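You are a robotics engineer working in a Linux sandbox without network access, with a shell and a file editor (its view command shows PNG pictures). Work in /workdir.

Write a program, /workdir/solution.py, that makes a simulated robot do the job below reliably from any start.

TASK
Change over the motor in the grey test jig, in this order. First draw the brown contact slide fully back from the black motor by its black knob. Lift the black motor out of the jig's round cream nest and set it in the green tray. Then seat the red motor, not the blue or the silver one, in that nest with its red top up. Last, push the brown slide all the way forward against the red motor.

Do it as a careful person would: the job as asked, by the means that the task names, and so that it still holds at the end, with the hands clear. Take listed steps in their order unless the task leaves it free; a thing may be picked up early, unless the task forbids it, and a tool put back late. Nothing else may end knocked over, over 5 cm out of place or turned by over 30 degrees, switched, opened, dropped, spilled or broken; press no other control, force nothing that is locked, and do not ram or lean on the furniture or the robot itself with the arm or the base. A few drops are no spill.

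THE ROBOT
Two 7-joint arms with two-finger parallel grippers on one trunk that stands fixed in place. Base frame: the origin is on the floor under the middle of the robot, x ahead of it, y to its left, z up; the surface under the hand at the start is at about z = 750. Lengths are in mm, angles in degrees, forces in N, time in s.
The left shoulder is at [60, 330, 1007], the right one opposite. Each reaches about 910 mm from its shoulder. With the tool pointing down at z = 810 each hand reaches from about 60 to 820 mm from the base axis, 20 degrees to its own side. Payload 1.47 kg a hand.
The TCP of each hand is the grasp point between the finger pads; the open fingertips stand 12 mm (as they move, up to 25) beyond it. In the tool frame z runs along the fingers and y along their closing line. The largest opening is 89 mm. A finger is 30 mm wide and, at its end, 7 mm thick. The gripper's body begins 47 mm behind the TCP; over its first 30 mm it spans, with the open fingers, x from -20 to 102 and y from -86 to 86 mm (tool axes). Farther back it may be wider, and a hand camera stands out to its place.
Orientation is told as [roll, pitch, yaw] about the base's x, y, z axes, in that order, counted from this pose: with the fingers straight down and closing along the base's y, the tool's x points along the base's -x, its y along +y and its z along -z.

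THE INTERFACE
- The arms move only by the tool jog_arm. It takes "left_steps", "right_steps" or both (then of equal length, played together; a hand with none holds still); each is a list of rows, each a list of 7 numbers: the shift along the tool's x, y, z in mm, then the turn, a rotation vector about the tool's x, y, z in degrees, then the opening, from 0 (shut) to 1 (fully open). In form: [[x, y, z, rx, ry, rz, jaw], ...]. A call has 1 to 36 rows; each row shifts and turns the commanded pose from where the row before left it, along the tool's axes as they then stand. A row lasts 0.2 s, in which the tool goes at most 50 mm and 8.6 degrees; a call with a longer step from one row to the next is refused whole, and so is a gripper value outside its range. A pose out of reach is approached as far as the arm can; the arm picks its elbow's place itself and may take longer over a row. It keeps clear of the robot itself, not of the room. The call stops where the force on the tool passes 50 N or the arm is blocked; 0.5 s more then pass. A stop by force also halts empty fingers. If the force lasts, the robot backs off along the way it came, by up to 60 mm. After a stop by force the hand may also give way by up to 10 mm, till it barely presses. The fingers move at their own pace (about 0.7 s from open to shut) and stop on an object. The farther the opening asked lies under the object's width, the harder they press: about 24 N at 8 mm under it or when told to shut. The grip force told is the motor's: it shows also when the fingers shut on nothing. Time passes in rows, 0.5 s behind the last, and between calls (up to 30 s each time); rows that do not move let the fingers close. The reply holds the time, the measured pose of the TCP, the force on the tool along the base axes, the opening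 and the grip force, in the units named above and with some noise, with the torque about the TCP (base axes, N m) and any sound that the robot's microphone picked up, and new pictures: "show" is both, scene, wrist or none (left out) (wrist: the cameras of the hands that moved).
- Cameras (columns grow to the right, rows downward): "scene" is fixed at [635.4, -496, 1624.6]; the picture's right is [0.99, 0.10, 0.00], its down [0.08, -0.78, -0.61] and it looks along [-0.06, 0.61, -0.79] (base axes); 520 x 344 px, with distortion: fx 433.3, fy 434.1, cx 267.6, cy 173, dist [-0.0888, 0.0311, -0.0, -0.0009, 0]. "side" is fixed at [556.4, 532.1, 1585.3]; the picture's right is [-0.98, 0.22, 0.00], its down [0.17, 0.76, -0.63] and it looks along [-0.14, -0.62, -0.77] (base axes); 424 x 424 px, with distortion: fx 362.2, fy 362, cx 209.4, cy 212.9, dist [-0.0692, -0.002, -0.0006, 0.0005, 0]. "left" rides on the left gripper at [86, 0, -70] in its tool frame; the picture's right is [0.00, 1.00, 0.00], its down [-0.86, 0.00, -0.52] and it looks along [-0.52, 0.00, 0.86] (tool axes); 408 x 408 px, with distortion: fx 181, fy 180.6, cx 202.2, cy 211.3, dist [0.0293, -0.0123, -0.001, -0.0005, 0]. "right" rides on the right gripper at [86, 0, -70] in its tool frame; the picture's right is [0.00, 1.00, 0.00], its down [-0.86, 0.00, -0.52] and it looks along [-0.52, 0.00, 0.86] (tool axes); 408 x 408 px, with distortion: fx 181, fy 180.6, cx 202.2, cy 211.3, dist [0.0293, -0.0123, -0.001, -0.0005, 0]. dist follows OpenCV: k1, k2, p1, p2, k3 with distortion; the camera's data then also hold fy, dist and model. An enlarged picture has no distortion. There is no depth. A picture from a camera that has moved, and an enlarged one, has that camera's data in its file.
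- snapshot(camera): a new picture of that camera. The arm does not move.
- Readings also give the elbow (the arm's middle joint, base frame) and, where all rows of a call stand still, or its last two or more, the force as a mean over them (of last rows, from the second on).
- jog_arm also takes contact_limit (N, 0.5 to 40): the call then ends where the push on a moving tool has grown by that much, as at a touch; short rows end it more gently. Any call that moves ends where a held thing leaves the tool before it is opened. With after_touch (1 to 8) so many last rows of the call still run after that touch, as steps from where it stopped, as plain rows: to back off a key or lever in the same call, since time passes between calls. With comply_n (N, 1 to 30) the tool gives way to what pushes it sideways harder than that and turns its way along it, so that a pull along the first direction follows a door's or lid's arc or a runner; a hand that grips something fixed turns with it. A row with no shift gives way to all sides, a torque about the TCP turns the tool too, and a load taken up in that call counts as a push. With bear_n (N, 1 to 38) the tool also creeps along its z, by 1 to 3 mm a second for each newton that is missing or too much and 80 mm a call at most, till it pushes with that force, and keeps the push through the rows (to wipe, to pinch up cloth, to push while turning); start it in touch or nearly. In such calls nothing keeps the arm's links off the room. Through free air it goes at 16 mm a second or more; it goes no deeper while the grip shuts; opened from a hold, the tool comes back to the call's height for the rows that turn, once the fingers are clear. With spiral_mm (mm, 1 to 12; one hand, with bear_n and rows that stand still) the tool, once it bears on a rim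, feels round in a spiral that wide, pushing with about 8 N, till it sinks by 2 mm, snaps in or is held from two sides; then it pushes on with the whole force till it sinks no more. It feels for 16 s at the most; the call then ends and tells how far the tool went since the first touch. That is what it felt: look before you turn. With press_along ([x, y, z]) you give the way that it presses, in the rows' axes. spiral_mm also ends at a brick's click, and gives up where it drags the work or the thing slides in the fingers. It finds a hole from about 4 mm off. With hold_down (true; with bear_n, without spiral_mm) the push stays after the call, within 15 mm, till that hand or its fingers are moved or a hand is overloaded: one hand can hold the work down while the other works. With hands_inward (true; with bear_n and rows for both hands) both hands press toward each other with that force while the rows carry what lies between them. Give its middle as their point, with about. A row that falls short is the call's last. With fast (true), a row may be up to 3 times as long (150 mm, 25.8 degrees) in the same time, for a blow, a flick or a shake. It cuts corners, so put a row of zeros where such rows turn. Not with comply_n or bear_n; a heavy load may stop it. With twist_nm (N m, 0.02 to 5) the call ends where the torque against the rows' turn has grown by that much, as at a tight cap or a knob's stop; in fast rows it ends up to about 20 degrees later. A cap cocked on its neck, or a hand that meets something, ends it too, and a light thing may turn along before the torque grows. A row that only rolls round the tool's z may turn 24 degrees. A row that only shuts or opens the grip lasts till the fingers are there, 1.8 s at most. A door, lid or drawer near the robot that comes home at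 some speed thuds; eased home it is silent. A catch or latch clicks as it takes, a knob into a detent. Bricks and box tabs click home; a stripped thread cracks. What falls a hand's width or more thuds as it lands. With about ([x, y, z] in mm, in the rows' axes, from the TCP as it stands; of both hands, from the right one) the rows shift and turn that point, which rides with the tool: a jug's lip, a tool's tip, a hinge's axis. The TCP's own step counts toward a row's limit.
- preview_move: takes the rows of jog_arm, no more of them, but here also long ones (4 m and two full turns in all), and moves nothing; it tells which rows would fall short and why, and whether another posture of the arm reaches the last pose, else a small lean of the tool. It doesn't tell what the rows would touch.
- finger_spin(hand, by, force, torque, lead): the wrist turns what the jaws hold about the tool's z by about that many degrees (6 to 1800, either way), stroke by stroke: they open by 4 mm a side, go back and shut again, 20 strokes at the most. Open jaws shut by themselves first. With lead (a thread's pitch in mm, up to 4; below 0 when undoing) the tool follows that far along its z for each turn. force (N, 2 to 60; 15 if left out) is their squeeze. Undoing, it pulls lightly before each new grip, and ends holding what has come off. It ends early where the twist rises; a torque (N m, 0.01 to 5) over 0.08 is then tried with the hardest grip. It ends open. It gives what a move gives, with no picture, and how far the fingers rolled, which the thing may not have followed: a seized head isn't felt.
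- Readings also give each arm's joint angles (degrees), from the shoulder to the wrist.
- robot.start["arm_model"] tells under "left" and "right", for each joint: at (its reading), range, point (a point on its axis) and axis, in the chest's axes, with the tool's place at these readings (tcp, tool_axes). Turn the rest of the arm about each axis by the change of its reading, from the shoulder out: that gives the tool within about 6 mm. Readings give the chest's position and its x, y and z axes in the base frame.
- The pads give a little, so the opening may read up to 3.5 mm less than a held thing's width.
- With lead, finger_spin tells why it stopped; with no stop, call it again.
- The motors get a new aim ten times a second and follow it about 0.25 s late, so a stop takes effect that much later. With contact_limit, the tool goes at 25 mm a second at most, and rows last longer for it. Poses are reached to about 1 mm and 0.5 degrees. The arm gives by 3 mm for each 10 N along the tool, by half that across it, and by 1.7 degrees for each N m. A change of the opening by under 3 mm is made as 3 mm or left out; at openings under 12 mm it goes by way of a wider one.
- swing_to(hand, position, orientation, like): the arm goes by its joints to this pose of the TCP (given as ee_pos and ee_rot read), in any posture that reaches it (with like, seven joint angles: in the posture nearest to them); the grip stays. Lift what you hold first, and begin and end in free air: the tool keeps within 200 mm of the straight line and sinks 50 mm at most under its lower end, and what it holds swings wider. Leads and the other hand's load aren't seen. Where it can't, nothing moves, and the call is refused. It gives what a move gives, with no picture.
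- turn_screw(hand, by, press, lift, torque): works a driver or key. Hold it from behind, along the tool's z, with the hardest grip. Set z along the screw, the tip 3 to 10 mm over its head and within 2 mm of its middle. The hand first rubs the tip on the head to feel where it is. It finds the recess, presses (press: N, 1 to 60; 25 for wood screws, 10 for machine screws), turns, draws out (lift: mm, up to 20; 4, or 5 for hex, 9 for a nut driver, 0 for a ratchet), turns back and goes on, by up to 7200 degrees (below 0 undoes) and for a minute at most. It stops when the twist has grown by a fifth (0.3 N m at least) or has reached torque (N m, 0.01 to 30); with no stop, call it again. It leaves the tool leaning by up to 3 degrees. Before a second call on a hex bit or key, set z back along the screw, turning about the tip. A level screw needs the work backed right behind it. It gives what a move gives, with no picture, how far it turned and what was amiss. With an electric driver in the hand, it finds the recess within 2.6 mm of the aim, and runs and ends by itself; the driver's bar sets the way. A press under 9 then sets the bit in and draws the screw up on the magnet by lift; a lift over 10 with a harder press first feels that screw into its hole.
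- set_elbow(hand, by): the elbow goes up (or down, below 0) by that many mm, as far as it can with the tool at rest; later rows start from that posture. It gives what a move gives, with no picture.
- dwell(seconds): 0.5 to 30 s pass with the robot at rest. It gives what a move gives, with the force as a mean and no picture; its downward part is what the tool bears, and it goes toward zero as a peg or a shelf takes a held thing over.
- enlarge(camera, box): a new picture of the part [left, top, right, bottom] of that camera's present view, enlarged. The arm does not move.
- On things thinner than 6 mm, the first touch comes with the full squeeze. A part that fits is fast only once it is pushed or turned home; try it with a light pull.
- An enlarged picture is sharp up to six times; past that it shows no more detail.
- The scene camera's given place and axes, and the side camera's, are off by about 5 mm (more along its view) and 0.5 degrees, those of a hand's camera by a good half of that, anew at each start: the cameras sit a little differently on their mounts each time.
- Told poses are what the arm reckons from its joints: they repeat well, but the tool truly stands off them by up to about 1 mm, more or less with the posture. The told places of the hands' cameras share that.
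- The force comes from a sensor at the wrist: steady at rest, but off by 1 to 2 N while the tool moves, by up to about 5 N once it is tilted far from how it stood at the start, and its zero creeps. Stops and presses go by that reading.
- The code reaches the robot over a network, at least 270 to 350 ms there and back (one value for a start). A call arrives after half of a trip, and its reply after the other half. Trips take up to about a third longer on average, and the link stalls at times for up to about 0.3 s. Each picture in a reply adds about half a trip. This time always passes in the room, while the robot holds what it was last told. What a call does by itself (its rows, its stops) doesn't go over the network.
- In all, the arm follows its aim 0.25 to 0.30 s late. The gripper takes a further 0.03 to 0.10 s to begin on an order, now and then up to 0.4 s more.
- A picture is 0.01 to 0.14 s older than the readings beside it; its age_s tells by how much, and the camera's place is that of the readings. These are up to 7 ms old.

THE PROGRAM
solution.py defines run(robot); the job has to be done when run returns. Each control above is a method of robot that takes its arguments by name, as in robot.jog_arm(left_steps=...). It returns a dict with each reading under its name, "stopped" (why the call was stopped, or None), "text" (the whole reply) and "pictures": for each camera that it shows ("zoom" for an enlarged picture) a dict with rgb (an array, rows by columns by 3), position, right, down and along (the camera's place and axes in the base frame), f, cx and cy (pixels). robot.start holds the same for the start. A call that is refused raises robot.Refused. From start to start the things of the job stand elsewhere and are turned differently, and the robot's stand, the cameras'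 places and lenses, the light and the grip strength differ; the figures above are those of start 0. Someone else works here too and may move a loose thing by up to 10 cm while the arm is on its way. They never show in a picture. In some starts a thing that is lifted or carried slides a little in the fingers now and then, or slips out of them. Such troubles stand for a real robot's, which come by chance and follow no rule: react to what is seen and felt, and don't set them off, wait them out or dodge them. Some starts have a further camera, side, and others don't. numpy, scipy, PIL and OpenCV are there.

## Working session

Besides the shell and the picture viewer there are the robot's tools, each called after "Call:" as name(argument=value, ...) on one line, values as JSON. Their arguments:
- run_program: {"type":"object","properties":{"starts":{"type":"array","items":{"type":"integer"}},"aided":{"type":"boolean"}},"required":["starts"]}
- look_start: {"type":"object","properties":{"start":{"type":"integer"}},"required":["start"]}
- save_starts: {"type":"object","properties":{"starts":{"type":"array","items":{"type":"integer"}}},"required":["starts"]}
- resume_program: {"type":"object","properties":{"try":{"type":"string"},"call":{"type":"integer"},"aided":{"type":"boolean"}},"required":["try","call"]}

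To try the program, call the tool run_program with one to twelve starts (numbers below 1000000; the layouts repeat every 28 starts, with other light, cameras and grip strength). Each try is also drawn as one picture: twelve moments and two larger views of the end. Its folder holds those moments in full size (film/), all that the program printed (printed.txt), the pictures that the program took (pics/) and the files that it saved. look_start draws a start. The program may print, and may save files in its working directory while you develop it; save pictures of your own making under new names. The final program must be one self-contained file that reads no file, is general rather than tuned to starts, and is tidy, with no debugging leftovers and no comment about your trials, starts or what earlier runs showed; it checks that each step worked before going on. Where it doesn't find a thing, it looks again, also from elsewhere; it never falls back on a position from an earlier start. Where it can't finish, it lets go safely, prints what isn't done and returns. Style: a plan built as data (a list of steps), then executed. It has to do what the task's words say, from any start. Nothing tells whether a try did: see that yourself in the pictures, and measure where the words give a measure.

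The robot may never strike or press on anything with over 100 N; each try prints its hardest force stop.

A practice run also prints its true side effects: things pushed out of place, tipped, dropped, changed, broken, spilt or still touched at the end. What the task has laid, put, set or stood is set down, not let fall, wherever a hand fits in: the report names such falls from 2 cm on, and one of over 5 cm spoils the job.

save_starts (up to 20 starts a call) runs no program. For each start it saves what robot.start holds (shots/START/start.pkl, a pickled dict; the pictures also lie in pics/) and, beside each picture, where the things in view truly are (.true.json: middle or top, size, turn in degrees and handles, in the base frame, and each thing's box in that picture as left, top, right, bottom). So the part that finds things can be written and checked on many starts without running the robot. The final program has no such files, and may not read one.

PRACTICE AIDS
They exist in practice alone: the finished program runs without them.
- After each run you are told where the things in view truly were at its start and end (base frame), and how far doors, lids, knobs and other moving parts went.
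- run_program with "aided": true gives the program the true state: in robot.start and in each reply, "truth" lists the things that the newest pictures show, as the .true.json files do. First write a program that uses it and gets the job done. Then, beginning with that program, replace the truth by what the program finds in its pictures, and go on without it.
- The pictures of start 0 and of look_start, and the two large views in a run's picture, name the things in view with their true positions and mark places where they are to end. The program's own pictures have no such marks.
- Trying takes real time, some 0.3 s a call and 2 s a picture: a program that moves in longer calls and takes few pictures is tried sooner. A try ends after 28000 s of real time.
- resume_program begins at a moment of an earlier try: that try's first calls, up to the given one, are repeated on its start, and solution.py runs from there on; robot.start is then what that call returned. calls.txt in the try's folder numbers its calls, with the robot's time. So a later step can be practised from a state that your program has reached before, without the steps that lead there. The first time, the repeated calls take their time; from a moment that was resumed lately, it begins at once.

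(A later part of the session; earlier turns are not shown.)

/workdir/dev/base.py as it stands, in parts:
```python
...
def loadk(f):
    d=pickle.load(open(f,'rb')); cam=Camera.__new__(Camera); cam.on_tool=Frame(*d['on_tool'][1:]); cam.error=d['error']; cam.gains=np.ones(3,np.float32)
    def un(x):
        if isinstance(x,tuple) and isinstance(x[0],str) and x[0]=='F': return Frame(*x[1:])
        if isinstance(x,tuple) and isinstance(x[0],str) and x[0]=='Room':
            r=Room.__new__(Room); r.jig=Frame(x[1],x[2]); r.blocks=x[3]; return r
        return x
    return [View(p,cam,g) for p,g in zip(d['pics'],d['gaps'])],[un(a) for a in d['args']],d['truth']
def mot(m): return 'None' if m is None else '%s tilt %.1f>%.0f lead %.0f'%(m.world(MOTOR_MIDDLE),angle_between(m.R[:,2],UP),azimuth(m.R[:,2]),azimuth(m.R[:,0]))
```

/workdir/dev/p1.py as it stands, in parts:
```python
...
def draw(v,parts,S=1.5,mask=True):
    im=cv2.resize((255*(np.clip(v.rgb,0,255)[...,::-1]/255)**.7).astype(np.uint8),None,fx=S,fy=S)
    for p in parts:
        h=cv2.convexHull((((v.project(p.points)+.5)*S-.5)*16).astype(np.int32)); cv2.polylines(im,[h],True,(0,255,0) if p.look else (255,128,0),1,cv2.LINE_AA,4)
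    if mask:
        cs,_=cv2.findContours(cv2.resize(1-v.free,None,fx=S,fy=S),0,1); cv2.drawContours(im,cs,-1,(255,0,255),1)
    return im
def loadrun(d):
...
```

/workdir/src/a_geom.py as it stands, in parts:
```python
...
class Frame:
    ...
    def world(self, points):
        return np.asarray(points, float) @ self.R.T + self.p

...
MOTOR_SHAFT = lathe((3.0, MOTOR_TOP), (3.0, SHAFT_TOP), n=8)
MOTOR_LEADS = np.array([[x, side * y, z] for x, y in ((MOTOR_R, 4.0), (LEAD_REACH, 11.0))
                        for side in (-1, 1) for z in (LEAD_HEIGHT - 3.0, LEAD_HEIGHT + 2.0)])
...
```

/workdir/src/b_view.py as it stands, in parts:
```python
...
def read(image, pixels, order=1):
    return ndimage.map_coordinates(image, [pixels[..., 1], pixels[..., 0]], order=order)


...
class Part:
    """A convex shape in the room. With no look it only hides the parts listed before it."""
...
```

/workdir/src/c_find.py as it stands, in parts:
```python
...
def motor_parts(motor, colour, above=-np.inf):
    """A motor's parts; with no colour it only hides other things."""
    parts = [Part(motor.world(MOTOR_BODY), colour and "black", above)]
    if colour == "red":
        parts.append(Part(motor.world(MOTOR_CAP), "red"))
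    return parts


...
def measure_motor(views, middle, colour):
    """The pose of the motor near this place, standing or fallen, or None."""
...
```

Call:
run_program(starts=[200,201,202,203], aided=true)

```text
start 200: the program ran to its end; ended at 1007 s after 504 calls; force stops 0; side effects: none; picture: runs/010_start200/film.png
truly, at the start (base frame, mm): run test jig contact slide middle [615.0, -80.0, 815.0], slid to 36.0 (shut 0.0, open 36.0); nutless brushless motor middle [596.0, -30.0, 802.0], turned -90.0 degrees; tested motor tray top [885.0, 92.0, 754.0], turned -39.0 degrees; nutless brushless motor middle [466.0, 135.0, 758.0], turned -96.0 degrees; run test jig nest top [615.0, -30.0, 797.0], turned -90.0 degrees; run test jig throttle dial middle [510.0, -190.0, 798.0], turned to 0.0 degrees (shut 0.0, open 150.0); motor rotor middle [485.0, 133.0, 774.0], turned to 0.0 degrees (shut 0.0, open 360.0); motor rotor middle [615.0, -30.0, 817.0], turned to 0.0 degrees (shut 0.0, open 360.0); untested motor tray middle [510.0, 162.0, 757.0], turned -90.0 degrees; motor rotor middle [574.0, 129.0, 774.0], turned to 0.0 degrees (shut 0.0, open 360.0); motor rotor middle [572.0, 192.0, 774.0], turned to 0.0 degrees (shut 0.0, open 360.0); nutless brushless motor middle [555.0, 127.0, 758.0], turned -85.0 degrees; nutless brushless motor middle [553.0, 192.0, 758.0], turned -91.0 degrees; clip lead middle [412.0, -370.0, 725.0]; clip lead middle [421.0, -382.0, 726.0]; clip lead middle [432.0, -397.0, 729.0]
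truly, at the end (base frame, mm): run test jig contact slide middle [615.0, -80.0, 815.0], slid to 36.0 (shut 0.0, open 36.0); nutless brushless motor middle [905.0, 103.0, 759.0], turned 107.0 degrees; tested motor tray top [887.0, 94.0, 754.0], turned -38.0 degrees; nutless brushless motor middle [598.0, -28.0, 802.0], turned -97.0 degrees; run test jig nest top [615.0, -30.0, 797.0], turned -90.0 degrees; untested motor tray middle [510.0, 162.0, 757.0], turned -90.0 degrees; motor rotor middle [572.0, 192.0, 774.0], turned to -0.0 degrees (shut 0.0, open 360.0); nutless brushless motor middle [553.0, 192.0, 758.0], turned -91.0 degrees; motor rotor middle [580.0, 130.0, 774.0], turned to -0.1 degrees (shut 0.0, open 360.0); nutless brushless motor middle [561.0, 128.0, 758.0], turned -84.0 degrees; motor tray pack middle [558.0, 400.0, 715.0], turned -90.0 degrees; clip lead middle [412.0, -370.0, 725.0]; clip lead middle [421.0, -382.0, 726.0]; clip lead middle [432.0, -397.0, 729.0]; run test jig throttle dial middle [510.0, -190.0, 798.0], turned to 0.0 degrees (shut 0.0, open 150.0); motor rotor middle [617.0, -30.0, 817.0], turned to 9.6 degrees (shut 0.0, open 360.0)
truly, parts that move: run test jig contact slide slides from 0 (shut) to 36 (open) mm: 36 at the start, -0 to 36 on the way, 36 at the end; run test jig throttle dial turns from 0 (shut) to 150 (open) degrees: 0 at the start, 0 to 0 on the way, 0 at the end; motor rotor turns from 0 (shut) to 360 (open) degrees: 0 at the start, 0 to 0 on the way, 0 at the end; motor rotor turns from 0 (shut) to 360 (open) degrees: 0 at the start, 0 to 0.3 on the way, 0.3 at the end; motor rotor turns from 0 (shut) to 360 (open) degrees: 0 at the start, 0 to 0 on the way, -0 at the end; motor rotor turns from 0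 (shut) to 360 (open) degrees: 0 at the start, 0 to 0 on the way, -0 at the end; motor rotor turns from 0 (shut) to 360 (open) degrees: 0.3 at the start, 0.3 to 0.3 on the way, 0.3 at the end; motor rotor turns from 0 (shut) to 360 (open) degrees: 0.8 at the start, 0.8 to 0.8 on the way, 0.8 at the end
Done: find the jig
Done: draw the slide back
  practice drop tilt
  practice drop any
  practice drop edge
  the left hand's move ended early: stopped in row 18 (left hand): the held thing left the tool; the commanded pose is now the measured one
Done: set the black motor in the green tray
  the left hand's move ended early: stopped in row 9 (left hand): the held thing left the tool; the commanded pose is now the measured one
  practice drop edge
  the red motor does not sit in the nest
  the red motor does not sit in the nest
  the red motor does not sit in the nest
  practice drop edge
Done: seat the red motor in the nest
Done: push the slide forward
Done: take the hands clear

start 201: the program ran to its end; ended at 706 s after 355 calls; force stops 0; side effects: none; picture: runs/010_start201/film.png
truly, at the start (base frame, mm): run test jig contact slide middle [515.0, -80.0, 815.0], slid to 36.0 (shut 0.0, open 36.0); nutless brushless motor middle [496.0, -30.0, 802.0], turned -90.0 degrees; tested motor tray top [808.0, 78.0, 754.0], turned -37.0 degrees; nutless brushless motor middle [366.0, 135.0, 758.0], turned -96.0 degrees; run test jig nest top [515.0, -30.0, 797.0], turned -90.0 degrees; run test jig throttle dial middle [410.0, -190.0, 798.0], turned to 0.0 degrees (shut 0.0, open 150.0); motor rotor middle [474.0, 129.0, 774.0], turned to 0.0 degrees (shut 0.0, open 360.0); motor rotor middle [385.0, 133.0, 774.0], turned to 0.0 degrees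 (shut 0.0, open 360.0); motor rotor middle [472.0, 192.0, 774.0], turned to 0.0 degrees (shut 0.0, open 360.0); nutless brushless motor middle [455.0, 127.0, 758.0], turned -85.0 degrees; motor rotor middle [515.0, -30.0, 817.0], turned to 0.0 degrees (shut 0.0, open 360.0); nutless brushless motor middle [453.0, 192.0, 758.0], turned -91.0 degrees; untested motor tray middle [410.0, 162.0, 757.0], turned -90.0 degrees; spare test lead middle [717.0, -260.0, 1117.0], turned -90.0 degrees; spare test lead middle [717.0, -290.0, 1107.0], turned -90.0 degrees; spare test lead middle [717.0, -320.0, 1097.0], turned -90.0 degrees
truly, at the end (base frame, mm): run test jig contact slide middle [515.0, -80.0, 815.0], slid to 36.0 (shut 0.0, open 36.0); nutless brushless motor middle [820.0, 68.0, 759.0], turned 38.0 degrees; tested motor tray top [808.0, 78.0, 754.0], turned -37.0 degrees; nutless brushless motor middle [498.0, -32.0, 802.0], turned -88.0 degrees; run test jig nest top [515.0, -30.0, 797.0], turned -90.0 degrees; motor rotor middle [472.0, 193.0, 774.0], turned to -0.0 degrees (shut 0.0, open 360.0); nutless brushless motor middle [453.0, 193.0, 758.0], turned -91.0 degrees; untested motor tray middle [410.0, 162.0, 757.0], turned -90.0 degrees; motor rotor middle [474.0, 130.0, 774.0], turned to 0.3 degrees (shut 0.0, open 360.0); nutless brushless motor middle [455.0, 129.0, 758.0], turned -89.0 degrees; motor tray pack middle [458.0, 400.0, 715.0], turned -90.0 degrees; clip lead middle [332.0, -397.0, 729.0]; clip lead middle [321.0, -382.0, 726.0]; run test jig throttle dial middle [410.0, -190.0, 798.0], turned to 0.0 degrees (shut 0.0, open 150.0); clip lead middle [312.0, -370.0, 725.0]; motor rotor middle [517.0, -31.0, 817.0], turned to 14.1 degrees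 (shut 0.0, open 360.0)
truly, parts that move: run test jig contact slide slides from 0 (shut) to 36 (open) mm: 36 at the start, -0 to 36 on the way, 36 at the end; run test jig throttle dial turns from 0 (shut) to 150 (open) degrees: 0 at the start, 0 to 0 on the way, 0 at the end; motor rotor turns from 0 (shut) to 360 (open) degrees: 0 at the start, 0 to 0.3 on the way, 0.3 at the end; motor rotor turns from 0 (shut) to 360 (open) degrees: 0 at the start, 0 to 0 on the way, 0 at the end; motor rotor turns from 0 (shut) to 360 (open) degrees: 0 at the start, 0 to 0 on the way, -0 at the end; motor rotor turns from 0 (shut) to 360 (open) degrees: 0 at the start, -0.2 to 0 on the way, -0.2 at the end; motor rotor turns from 0 (shut) to 360 (open) degrees: -0.3 at the start, -0.3 to -0.3 on the way, -0.3 at the end; motor rotor turns from 0 (shut) to 360 (open) degrees: -0.3 at the start, -0.3 to -0.3 on the way, -0.3 at the end
Done: find the jig
Done: draw the slide back
  practice drop any
  practice drop edge
Done: set the black motor in the green tray
  practice drop tilt
  practice drop edge
  the left hand's move ended early: out of reach
  the left hand's move ended early: out of reach
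  practice drop any
  the red motor does not sit in the nest
  the red motor does not sit in the nest
  the red motor does not sit in the nest
Done: seat the red motor in the nest
Done: push the slide forward
Done: take the hands clear

start 202: the program ran to its end; ended at 406 s after 198 calls; force stops 0; side effects: none; picture: runs/010_start202/film.png
truly, at the start (base frame, mm): run test jig contact slide middle [565.0, -30.0, 815.0], slid to 36.0 (shut 0.0, open 36.0); nutless brushless motor middle [546.0, 20.0, 802.0], turned -90.0 degrees; tested motor tray top [846.0, -9.0, 754.0], turned -26.0 degrees; nutless brushless motor middle [416.0, 185.0, 758.0], turned -96.0 degrees; run test jig nest top [565.0, 20.0, 797.0], turned -90.0 degrees; run test jig throttle dial middle [460.0, -140.0, 798.0], turned to 0.0 degrees (shut 0.0, open 150.0); motor rotor middle [565.0, 20.0, 817.0], turned to 0.0 degrees (shut 0.0, open 360.0); spare test lead middle [767.0, -210.0, 1117.0], turned -90.0 degrees; spare test lead middle [767.0, -240.0, 1107.0], turned -90.0 degrees; motor rotor middle [435.0, 183.0, 774.0], turned to 0.0 degrees (shut 0.0, open 360.0); clip lead middle [362.0, -320.0, 725.0]; spare test lead middle [767.0, -270.0, 1097.0], turned -90.0 degrees; clip lead middle [371.0, -332.0, 726.0]; clip lead middle [382.0, -347.0, 729.0]; spare test lead middle [767.0, -300.0, 1087.0], turned -90.0 degrees; untested motor tray middle [460.0, 212.0, 757.0], turned -90.0 degrees
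truly, at the end (base frame, mm): run test jig contact slide middle [565.0, -30.0, 815.0], slid to 36.0 (shut 0.0, open 36.0); nutless brushless motor middle [828.0, -3.0, 759.0], turned -103.0 degrees; tested motor tray top [846.0, -9.0, 754.0], turned -26.0 degrees; nutless brushless motor middle [547.0, 20.0, 802.0], turned -90.0 degrees; run test jig nest top [565.0, 20.0, 797.0], turned -90.0 degrees; untested motor tray middle [460.0, 212.0, 757.0], turned -90.0 degrees; motor rotor middle [522.0, 242.0, 774.0], turned to 0.0 degrees (shut 0.0, open 360.0); motor rotor middle [524.0, 179.0, 774.0], turned to 0.0 degrees (shut 0.0, open 360.0); nutless brushless motor middle [503.0, 242.0, 758.0], turned -91.0 degrees; nutless brushless motor middle [505.0, 177.0, 758.0], turned -85.0 degrees; clip lead middle [382.0, -347.0, 729.0]; clip lead middle [371.0, -332.0, 726.0]; motor rotor middle [566.0, 20.0, 817.0], turned to -4.6 degrees (shut 0.0, open 360.0); motor tray pack middle [508.0, 450.0, 715.0], turned -90.0 degrees; clip lead middle [362.0, -320.0, 725.0]; run test jig throttle dial middle [460.0, -140.0, 798.0], turned to 0.0 degrees (shut 0.0, open 150.0)
truly, parts that move: run test jig contact slide slides from 0 (shut) to 36 (open) mm: 36 at the start, -0 to 36 on the way, 36 at the end; run test jig throttle dial turns from 0 (shut) to 150 (open) degrees: 0 at the start, 0 to 0 on the way, 0 at the end; motor rotor turns from 0 (shut) to 360 (open) degrees: 0 at the start, 0 to 0 on the way, 0 at the end; motor rotor turns from 0 (shut) to 360 (open) degrees: 0 at the start, 0 to 0 on the way, 0 at the end; motor rotor turns from 0 (shut) to 360 (open) degrees: 0 at the start, 0 to 0 on the way, 0 at the end; motor rotor turns from 0 (shut) to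 360 (open) degrees: 0 at the start, 0 to 0 on the way, 0 at the end; motor rotor turns from 0 (shut) to 360 (open) degrees: 0.1 at the start, 0.1 to 0.1 on the way, 0.1 at the end; motor rotor turns from 0 (shut) to 360 (open) degrees: 0.1 at the start, 0.1 to 0.1 on the way, 0.1 at the end
Done: find the jig
Done: draw the slide back
  practice drop edge
Done: set the black motor in the green tray
  practice drop edge
  practice drop tilt
  practice drop any
Done: seat the red motor in the nest
Done: push the slide forward
Done: take the hands clear

start 203: the program ran to its end; ended at 360 s after 173 calls; force stops 0; side effects: test motor tipped; picture: runs/010_start203/film.png
truly, at the start (base frame, mm): run test jig contact slide middle [565.0, -30.0, 815.0], slid to 36.0 (shut 0.0, open 36.0); nutless brushless motor middle [546.0, 20.0, 802.0], turned -90.0 degrees; tested motor tray top [835.0, 175.0, 754.0], turned 0.0 degrees; nutless brushless motor middle [416.0, 185.0, 758.0], turned -96.0 degrees; run test jig nest top [565.0, 20.0, 797.0], turned -90.0 degrees; run test jig throttle dial middle [460.0, -140.0, 798.0], turned to 0.0 degrees (shut 0.0, open 150.0); motor rotor middle [435.0, 183.0, 774.0], turned to 0.0 degrees (shut 0.0, open 360.0); motor rotor middle [522.0, 242.0, 774.0], turned to 0.0 degrees (shut 0.0, open 360.0); motor rotor middle [524.0, 179.0, 774.0], turned to 0.0 degrees (shut 0.0, open 360.0); untested motor tray middle [460.0, 212.0, 757.0], turned -90.0 degrees; nutless brushless motor middle [503.0, 242.0, 758.0], turned -91.0 degrees; nutless brushless motor middle [505.0, 177.0, 758.0], turned -85.0 degrees; motor rotor middle [565.0, 20.0, 817.0], turned to 0.0 degrees (shut 0.0, open 360.0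); motor tray pack middle [508.0, 450.0, 715.0], turned -90.0 degrees; clip lead middle [362.0, -320.0, 725.0]; spare test lead middle [767.0, -210.0, 1117.0], turned -90.0 degrees
truly, at the end (base frame, mm): run test jig contact slide middle [565.0, -66.0, 815.0], slid to -0.0 (shut 0.0, open 36.0); nutless brushless motor middle [499.0, 71.0, 799.0], turned -118.0 degrees; tested motor tray top [835.0, 175.0, 754.0], turned 0.0 degrees; nutless brushless motor middle [416.0, 185.0, 758.0], turned -96.0 degrees; run test jig nest top [565.0, 20.0, 797.0], turned -90.0 degrees; motor rotor middle [435.0, 183.0, 774.0], turned to 0.0 degrees (shut 0.0, open 360.0); untested motor tray middle [460.0, 212.0, 757.0], turned -90.0 degrees; motor rotor middle [522.0, 242.0, 774.0], turned to 0.0 degrees (shut 0.0, open 360.0); motor rotor middle [494.0, 95.0, 802.0], turned to 9.9 degrees (shut 0.0, open 360.0); motor rotor middle [524.0, 179.0, 774.0], turned to 0.0 degrees (shut 0.0, open 360.0); nutless brushless motor middle [503.0, 242.0, 758.0], turned -91.0 degrees; nutless brushless motor middle [505.0, 177.0, 758.0], turned -85.0 degrees; clip lead middle [382.0, -347.0, 729.0]; clip lead middle [371.0, -332.0, 726.0]; motor tray pack middle [508.0, 450.0, 715.0], turned -90.0 degrees; clip lead middle [362.0, -320.0, 725.0]
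truly, parts that move: run test jig contact slide slides from 0 (shut) to 36 (open) mm: 36 at the start, -0 to 36 on the way, -0 at the end; run test jig throttle dial turns from 0 (shut) to 150 (open) degrees: 0 at the start, 0 to 0 on the way, 0 at the end; motor rotor turns from 0 (shut) to 360 (open) degrees: 0 at the start, 0 to 0 on the way, 0 at the end; motor rotor turns from 0 (shut) to 360 (open) degrees: 0 at the start, 0 to 0 on the way, 0 at the end; motor rotor turns from 0 (shut) to 360 (open) degrees: 0 at the start, 0 to 0 on the way, 0 at the end; motor rotor turns from 0 (shut) to 360 (open) degrees: 0 at the start, 0 to 0 on the way, -0 at the end; motor rotor turns from 0 (shut) to 360 (open) degrees: -0 at the start, -0 to -0 on the way, -0 at the end; motor rotor turns from 0 (shut) to 360 (open) degrees: 2.4 at the start, 2.4 to 2.4 on the way, 2.4 at the end
Done: find the jig
Done: draw the slide back
  practice drop edge
  the left hand's move ended early: stopped in row 7 (left hand): the held thing left the tool; the commanded pose is now the measured one
  the hand cannot get at the black motor and its place
  the hand cannot get at the black motor and its place
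  the hand cannot get at the black motor and its place
  the hand cannot get at the black motor and its place
  the hand cannot get at the black motor and its place
  the hand cannot get at the black motor and its place
  the hand cannot get at the black motor and its place
  the hand cannot get at the black motor and its place
  the hand cannot get at the black motor and its place
Not done: set the black motor in the green tray; seat the red motor in the nest; push the slide forward; take the hands clear
```

```bash
cd /workdir; cat > dev/tr.py <<'EOF'
import sys,re
for d in sys.argv[1:]:
    print('==',d); k=''; prev=''; nf=0; out=[]
    for l in open('/workdir/runs/%s/trace.txt'%d):
        l=re.sub(r'\s+',' ',l.strip()); l=re.sub(r'(\d)\.\d*(?=[ \]>,)]|$)',r'\1',l) if not l.startswith(('TRUE','feel')) else l; l=l.replace('[ ','[').replace(' ]',']')
        if re.match(r'k\d',l): k=l.split()[0]; continue
        if l.startswith('measure_motor'): out.append(k+' M '+l.split('->')[1])
        elif l.startswith('TRUE'):
            m=re.search(r'err \[(.*)\] ang (\d+)',l)
            if not m or max(abs(float(x)) for x in m[1].split())>1.6 or int(m[2])>4: out[-1]+=' '+l
        elif l.startswith('can_reach'): nf+='False' in l
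        elif l.startswith('choose_way'): out.append('  way(%d refused) '%nf+l.split('->')[-1][:110]); nf=0
        elif l.startswith('feel') and ('6.00)' in l or '4.00)' in l): out[-1]+=' feel '+l.split('->')[1].split()[0]
        elif l.startswith('grip (.. 20'): out[-1]+=' gap '+l.split('gap')[1].split()[0]
        elif l.startswith('fit_held'):
            a=re.findall(r'<(\[[^\]]*\]) z>[-\d]*/(\d+)',l); out[-1]+=' %s held %s>%s q%s'%(k,'/'.join(a[1]),'/'.join(a[2]),'')
        elif l.startswith(('STOP','PRACTICE','FAIL')): out.append('  '+l.replace('the commanded pose is now the measured one','')[:190])
    for a,b in zip(['']*2+out,out):
        print(b)
EOF
python3 dev/tr.py 010_start200 010_start201 010_start202; python3 dev/tr.py 010_start203 | head -12
```

```text
== 010_start200
k04 M  <[614 -30 796] z>-69/2 x>-178>
  way(0 refused)  (<[5 -4 37] z>142/140 x>142> 49 <[882 89 754] z>0/0 x>-159>) feel 0.72 gap 34
  PRACTICE DROP tilt black [17 6 30] gap 20
k06 M  None TRUE [677.0, 34.0, 805.0] [0.0, 0.0, 1.0]
k08 M  <[677 33 784] z>-94/3 x>134> TRUE [677.0, 34.0, 805.0] [0.0, 0.0, 1.0] err [0.4 -1.7 -0.1] ang 3
  way(0 refused)  (<[6 2 37] z>-158/140 x>-158> 49 <[884 93 754] z>0/0 x>141>) feel 0.29 gap 35
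  PRACTICE DROP any black [209 78 -21] gap 19
k10 M  <[842 38 753] z>-142/1 x>151> TRUE [841.0, 40.0, 774.0] [0.0, 0.0, 1.0] err [0.7 -1.9 -0.5] ang 1
  way(0 refused)  (<[6 0 37] z>-173/140 x>-172> 49 <[884 93 754] z>0/0 x>156>) feel 1.79 gap 34
  PRACTICE DROP edge black [93 19 -2] gap 20
k12 M  None TRUE [767.0, -45.0, 767.0] [0.86, 0.51, -0.01]
k14 M  <[750 -57 765] z>31/87 x>-58> TRUE [767.0, -45.0, 767.0] [0.86, 0.51, -0.01] err [0.7 -1.8 -0.2] ang 3
  way(0 refused)  (<[-10 -13 20] z>53/90 x>-37> 55 <[539 -29 801] z>143/90 x>53>) feel 1.09 gap 42 k15 held [-0 20 16]/90>[-0 19 15]/90 q feel 9.39
k17 M  <[541 -30 802] z>144/90 x>54>
  way(0 refused)  (<[-1 -14 34] z>82/145 x>-98> 49 <[862 114 754] z>0/0 x>-69>) feel 1.40 gap 34
  STOP left stopped in row 18 (left hand): the held thing left the tool;  <[696 56 833] z>-17/140 x>-106> [35, 37, -11, 108, 4, -3, -82]
k19 M  <[708 44 778] z>-1/35 x>22> TRUE [720.0, 46.0, 795.0] [0.62, 0.0, 0.79] err [-0.3 -1.9 -0.] ang 3
  way(0 refused)  (<[-5 4 37] z>-38/140 x>-38> 49 <[886 95 754] z>0/0 x>21>) feel 0.54 gap 34 k21 held [-18 -0 33]/140>[-18 -0 33]/139 q feel 11.49
k22 M  <[887 96 754] z>-84/2 x>16> TRUE [887.0, 98.0, 774.0] [0.0, 0.0, 1.0] err [0. -2.2 0.2] ang 2
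k25 M  <[485 132 753] z>-152/1 x>175>
  way(0 refused)  (<[0 0 35] z>0/180 x>150> 49 <[615 -31 796] z>0/0 x>179>) feel 0.75 gap 35
  STOP left stopped in row 9 (left hand): the held thing left the tool;  <[532 90 822] z>-106/159 x>-64> [37, 23, -19, 114, 39, 49, -73]
k26 M  None TRUE [507.0, 119.0, 774.0] [0.0, 0.0, 1.0]
k28 M  <[507 118 753] z>-162/1 x>9>
  way(0 refused)  (<[0 0 35] z>0/180 x>-120> 49 <[615 -31 796] z>0/0 x>179>) feel 1.21 gap 34
  PRACTICE DROP edge red [2 89 -2] gap 20
k29 M  None TRUE [632.0, 114.0, 767.0] [0.17, 0.99, 0.0]
k31 M  <[629 92 767] z>80/90 x>170> TRUE [632.0, 114.0, 767.0] [0.17, 0.99, 0.0] err [0.5 -1.9 0.] ang 0
  way(0 refused)  (<[10 13 20] z>-128/90 x>142> 55 <[539 -29 801] z>143/90 x>-127>) feel 0.75 gap 41 k32 held [-0 20 16]/90>[-2 21 19]/90 q feel 9.39
k33 M  <[538 -28 798] z>143/78 x>-125> TRUE [524.0, -16.0, 802.0] [-0.81, 0.59, 0.0] err [-1. -0.2 0.1] ang 12
  way(0 refused)  (<[3 13 26] z>-105/90 x>75> 49 <[539 -29 801] z>143/90 x>-127>) feel 1.27 gap 34 k34 held [26 -0 14]/90>[27 -0 13]/86 q feel 12.33
k35 M  <[538 -27 800] z>142/86 x>-127>
  way(0 refused)  (<[5 12 26] z>-112/90 x>68> 49 <[539 -29 801] z>143/90 x>-127>) feel 0.76 gap 34 k36 held [25 -0 13]/90>[25 -0 14]/88 q feel 10.47
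k37 M  <[541 -29 801] z>144/88 x>-125>
k38 M  <[540 -29 800] z>144/88 x>-126>
  way(0 refused)  (<[5 12 26] z>-112/90 x>68> 49 <[539 -29 801] z>143/90 x>-127>) feel 0.60 gap 34 k39 held [26 -0 14]/90>[24 -0 14]/88 q feel 10.23
k40 M  <[539 -30 800] z>143/88 x>-126>
  way(0 refused)  (<[5 12 26] z>-112/90 x>68> 49 <[539 -29 801] z>143/90 x>-127>) feel 0.45 gap 34 k41 held [25 -0 13]/90>[25 -0 13]/88 q feel 10.05
k42 M  <[540 -29 801] z>143/88 x>-126>
  way(0 refused)  (<[5 12 26] z>-112/90 x>68> 49 <[539 -29 801] z>143/90 x>-127>) feel 0.98 gap 34 k43 held [25 -0 13]/90>[25 -0 13]/88 q feel 10.04
k44 M  <[540 -28 799] z>144/85 x>-123> TRUE [525.0, -16.0, 802.0] [-0.8, 0.6, 0.0] err [-1.1 -0.8 -0.6] ang 5
k45 M  <[540 -29 800] z>143/88 x>-126>
  way(0 refused)  (<[5 12 26] z>-112/90 x>68> 49 <[539 -29 801] z>143/90 x>-127>) feel 0.73 gap 34 k46 held [25 -0 14]/90>[24 -0 13]/88 q feel 10.26
k47 M  <[539 -30 801] z>143/88 x>-126>
  way(0 refused)  (<[7 12 26] z>-120/90 x>60> 49 <[539 -29 801] z>143/90 x>-127>) feel 0.73 gap 34 k48 held [26 0 13]/90>[25 -0 14]/88 q feel 10.56
k49 M  <[539 -29 800] z>143/88 x>-126>
  way(0 refused)  (<[5 12 26] z>-112/90 x>68> 49 <[539 -29 801] z>143/90 x>-127>) feel 0.75 gap 34 k50 held [25 -0 14]/90>[24 -0 14]/88 q feel 9.72
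k51 M  <[540 -28 801] z>143/88 x>-126>
k52 M  <[538 -27 798] z>142/78 x>-127> TRUE [524.0, -16.0, 802.0] [-0.79, 0.61, 0.0] err [-1.1 0.1 0.] ang 12
  way(0 refused)  (<[1 13 26] z>-98/90 x>82> 49 <[539 -29 801] z>143/90 x>-127>) feel 0.31 gap 34 k53 held [25 0 14]/90>[26 -0 14]/86 q feel 12.07
k54 M  <[538 -37 800] z>142/86 x>-130>
  way(0 refused)  (<[-7 12 34] z>-60/145 x>120> 49 <[527 -20 784] z>0/0 x>-105>) feel 1.03 gap 34 k55 held [8 0 35]/145>[6 -0 39]/144 q feel 10.40
k56 M  <[532 -20 784] z>-160/1 x>-85>
  way(0 refused)  (<[0 0 35] z>0/180 x>98> 49 <[615 -31 796] z>0/0 x>179>) feel 0.93 gap 34
  PRACTICE DROP edge red [-14 92 10] gap 20
k57 M  <[602 70 764] z>94/43 x>-8> TRUE [601.0, 86.0, 780.0] [-0.08, 0.75, 0.66] err [0.4 -2. -1.5] ang 6
  way(0 refused)  (<[3 -6 37] z>120/140 x>120> 49 <[615 -31 796] z>0/0 x>179>) feel 0.89 gap 34 k58 held [-18 -0 33]/140>[-18 -0 35]/139 q feel 10.72
k59 M  <[617 -30 796] z>-105/2 x>174>
== 010_start201
k04 M  <[515 -29 796] z>-92/1 x>-179>
  way(0 refused)  (<[4 -4 37] z>135/140 x>135> 49 <[804 77 754] z>0/0 x>-156>) feel 0.19 gap 34
  PRACTICE DROP any black [243 85 -21] gap 20
k06 M  <[774 59 753] z>-113/0 x>177>
  way(0 refused)  (<[6 -1 37] z>165/140 x>165> 49 <[807 82 754] z>0/0 x>174>) feel 1.19 gap 34
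  PRACTICE DROP edge black [88 -1 12] gap 19
k08 M  <[610 -52 766] z>7/87 x>-83>
  way(0 refused)  (<[-3 -13 26] z>75/90 x>-105> 49 <[438 -30 801] z>136/90 x>46>) feel 1.23 gap 34 k09 held [27 -0 15]/90>[28 -0 15]/88 q feel 10.70
k11 M  <[439 -31 801] z>136/90 x>46>
  way(0 refused)  (<[-1 -14 34] z>82/145 x>-98> 49 <[807 82 754] z>0/0 x>-52>) feel 1.13 gap 34 k13 held [8 -0 36]/145>[7 0 37]/145 q feel 10.41
k14 M  <[808 82 753] z>22/0 x>-51>
k17 M  <[385 132 754] z>-150/0 x>175>
  way(0 refused)  (<[0 0 35] z>0/180 x>150> 49 <[515 -30 796] z>0/0 x>-180>) feel 0.69 gap 34
  PRACTICE DROP tilt red [-100 98 10] gap 20
k18 M  None TRUE [407.0, 112.0, 780.0] [0.0, 0.41, 0.91]
k20 M  <[407 104 760] z>92/21 x>-136>
  way(0 refused)  (<[0 0 35] z>0/180 x>120> 49 <[515 -30 796] z>0/0 x>-180>) feel 1.61 gap 34
  PRACTICE DROP edge red [-23 91 -1] gap 20
k21 M  <[491 70 766] z>88/50 x>-144>
  way(0 refused)  (<[0 6 37] z>-98/140 x>82> 49 <[515 -30 796] z>0/0 x>-180>) feel 4.48 gap 34 k22 held [17 0 38]/140>[11 -0 47]/142 q feel 12.35
k23 M  <[514 -42 801] z>90/1 x>179>
  way(0 refused)  (<[0 0 35] z>0/180 x>142> 49 <[515 -30 796] z>0/0 x>-180>) feel 0.41 gap 35
  PRACTICE DROP any red [-141 139 -20] gap 19
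k24 M  <[374 108 759] z>94/18 x>175>
  way(0 refused)  (<[0 0 35] z>0/180 x>142> 49 <[515 -30 796] z>0/0 x>-180>) feel 0.92 gap 35 k25 held [0 0 35]/180>[0 0 34]/176 q feel 10.72
k26 M  <[517 -31 797] z>146/5 x>179> TRUE [516.0, -30.0, 817.0] [0.0, 0.0, 1.0] err [0.3 -0.2 0.2] ang 5
k27 M  <[517 -31 797] z>146/5 x>179> TRUE [516.0, -30.0, 817.0] [0.0, 0.0, 1.0] err [0.1 -0.3 0.3] ang 6
  way(0 refused)  (<[0 0 35] z>0/180 x>142> 49 <[515 -30 796] z>0/0 x>-180>) feel 1.13 gap 34 k28 held [0 0 35]/180>[-2 0 34]/172 q feel 13.04 feel 13.43 feel 18.22 feel 17.23 feel 13.06
k29 M  <[519 -29 797] z>151/5 x>-172> TRUE [517.0, -29.0, 817.0] [0.0, 0.0, 1.0] err [0.7 0.1 0.4] ang 5
k30 M  <[519 -29 797] z>150/5 x>-172> TRUE [517.0, -29.0, 817.0] [0.0, 0.0, 1.0] err [0.5 0.2 0.1] ang 5
  way(0 refused)  (<[0 0 35] z>0/180 x>135> 49 <[515 -30 796] z>0/0 x>-180>) feel 0.89 gap 34 k31 held [0 0 35]/180>[-1 0 34]/172 q feel 12.87 feel 12.78 feel 17.67 feel 13.00
k32 M  <[516 -32 797] z>146/5 x>-180> TRUE [515.0, -31.0, 817.0] [0.0, 0.0, 1.0] err [0.4 -0.8 0.3] ang 5
k33 M  <[517 -32 797] z>150/5 x>-180> TRUE [515.0, -31.0, 817.0] [0.0, 0.0, 1.0] err [0.5 -0.8 0.1] ang 5
  way(0 refused)  (<[0 0 35] z>0/180 x>142> 49 <[515 -30 796] z>0/0 x>-180>) feel 0.27 gap 34 k34 held [-0 0 35]/180>[-2 0 34]/172 q feel 13.32 feel 12.99 feel 17.89 feel 17.00 feel 16.92 feel 15.69 feel 17.83 feel 12.60
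k35 M  <[518 -32 797] z>135/4 x>-178>
== 010_start202
k04 M  <[564 20 796] z>-41/2 x>-178>
  way(0 refused)  (<[6 -3 37] z>150/140 x>150> 49 <[846 -5 754] z>0/0 x>-176>) feel 0.29 gap 34
  PRACTICE DROP edge black [92 30 -2] gap 19
k06 M  <[664 42 762] z>1/45 x>157>
  way(0 refused)  (<[6 -0 37] z>172/140 x>172> 49 <[845 -6 754] z>0/0 x>168>) feel 0.47 gap 34 k08 held [-18 -0 33]/140>[-18 0 32]/139 q feel 10.79
k09 M  <[846 -7 754] z>-11/1 x>168>
k12 M  <[435 182 754] z>-178/1 x>175>
  way(0 refused)  (<[0 0 35] z>0/180 x>158> 49 <[565 19 796] z>0/0 x>180>) feel 0.42 gap 34
  PRACTICE DROP edge red [27 94 -2] gap 19
k13 M  <[588 121 767] z>87/88 x>177>
  way(0 refused)  (<[-4 15 31] z>-75/125 x>105> 49 <[477 29 784] z>0/0 x>120>) feel 0.90 gap 34 k14 held [16 0 31]/125>[12 0 32]/134 q feel 16.03
k15 M  <[479 30 784] z>168/1 x>121>
  way(0 refused)  (<[0 0 35] z>0/180 x>172> 49 <[565 19 796] z>0/0 x>180>) feel 1.12 gap 34
  PRACTICE DROP tilt red [-51 76 29] gap 20
k16 M  None TRUE [544.0, 96.0, 805.0] [0.0, 0.0, 1.0]
k18 M  <[544 96 785] z>-168/2 x>99>
  way(0 refused)  (<[0 0 35] z>0/180 x>-165> 49 <[565 19 796] z>0/0 x>180>) feel 0.95 gap 35
  PRACTICE DROP any red [-112 131 -21] gap 20
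k19 M  <[454 151 763] z>96/17 x>124>
  way(0 refused)  (<[0 0 35] z>0/180 x>180> 49 <[565 19 796] z>0/0 x>180>) feel 0.93 gap 34 k20 held [-0 0 35]/180>[-0 0 35]/174 q feel 11.18
k21 M  <[567 18 797] z>150/5 x>179> TRUE [566.0, 20.0, 817.0] [0.0, 0.0, 1.0] err [0. -0.9 -0.1] ang 5
== 010_start203
k04 M  <[565 21 796] z>-99/0 x>-179>
  way(0 refused)  (<[6 -3 37] z>150/140 x>150> 49 <[838 175 754] z>0/0 x>-165>) feel 1.47 gap 34
  PRACTICE DROP edge black [92 26 -1] gap 20
k06 M  None TRUE [694.0, 68.0, 767.0] [0.99, 0.17, 0.0]
k08 M  <[675 65 765] z>10/88 x>99>
  way(0 refused)  (<[-1 13 26] z>-83/90 x>97> 49 <[489 21 802] z>144/90 x>-126>) feel 0.87 gap 34 k09 held [26 0 13]/90>[26 0 11]/88 q feel 8.99
k11 M  <[490 21 801] z>145/90 x>-125>
  way(0 refused)  (<[-1 14 34] z>-83/145 x>97> 49 <[838 176 754] z>0/0 x>120>) feel 0.80 gap 34
  STOP left stopped in row 7 (left hand): the held thing left the tool;  <[524 62 863] z>-29/131 x>-64> [51, 16, -23, 148, -7, -32, -13]
k13 M  None TRUE [494.0, 95.0, 802.0] [-0.88, 0.48, 0.0]
k15 M  <[435 183 783] z>-9/177 x>-173> TRUE [435.0, 183.0, 774.0] [0.0, 0.0, 1.0] err [0.8 0.5 -10.7] ang 178
```

```bash
cd /workdir && cat > dev/p7.py <<'EOF'
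exec(open('/workdir/dev/base.py').read())
rows=[]
for a in sys.argv[1:]:
    d,k=a.split(':'); V,(mid,col,*rest),T=loadk(glob.glob(f'runs/*{d}/{k}_*')[-1]); m=measure_motor(V,mid,col,*rest); print(a,mid,mot(m))
    ims=[draw(v,motor_parts(m,col)+[Part(m.world(MOTOR_LEADS)),Part(m.world(MOTOR_SHAFT))] if m else [],1.2) for v in V]
    rows.append(np.hstack(ims+[0*ims[0]]*(3-len(ims))))
cv2.imwrite('dev/m.png',np.vstack(rows))
EOF
sed -i 's/^    return im$/    return cv2.resize(im,(int(408*S),int(408*S))) if S<2.5 else im/' dev/p1.py; python3 dev/p7.py 203:k13 201:k26 200:k33
```

```text
203:k13 [539.4  55.  802.1] None
201:k26 [515.3 -30.2 811.4] [516.7 -30.5 812.2] tilt 5.5>146 lead 179
200:k33 [527.6 -20.4 801.6] [526.9 -19.2 801.1] tilt 78.0>143 lead -125
```

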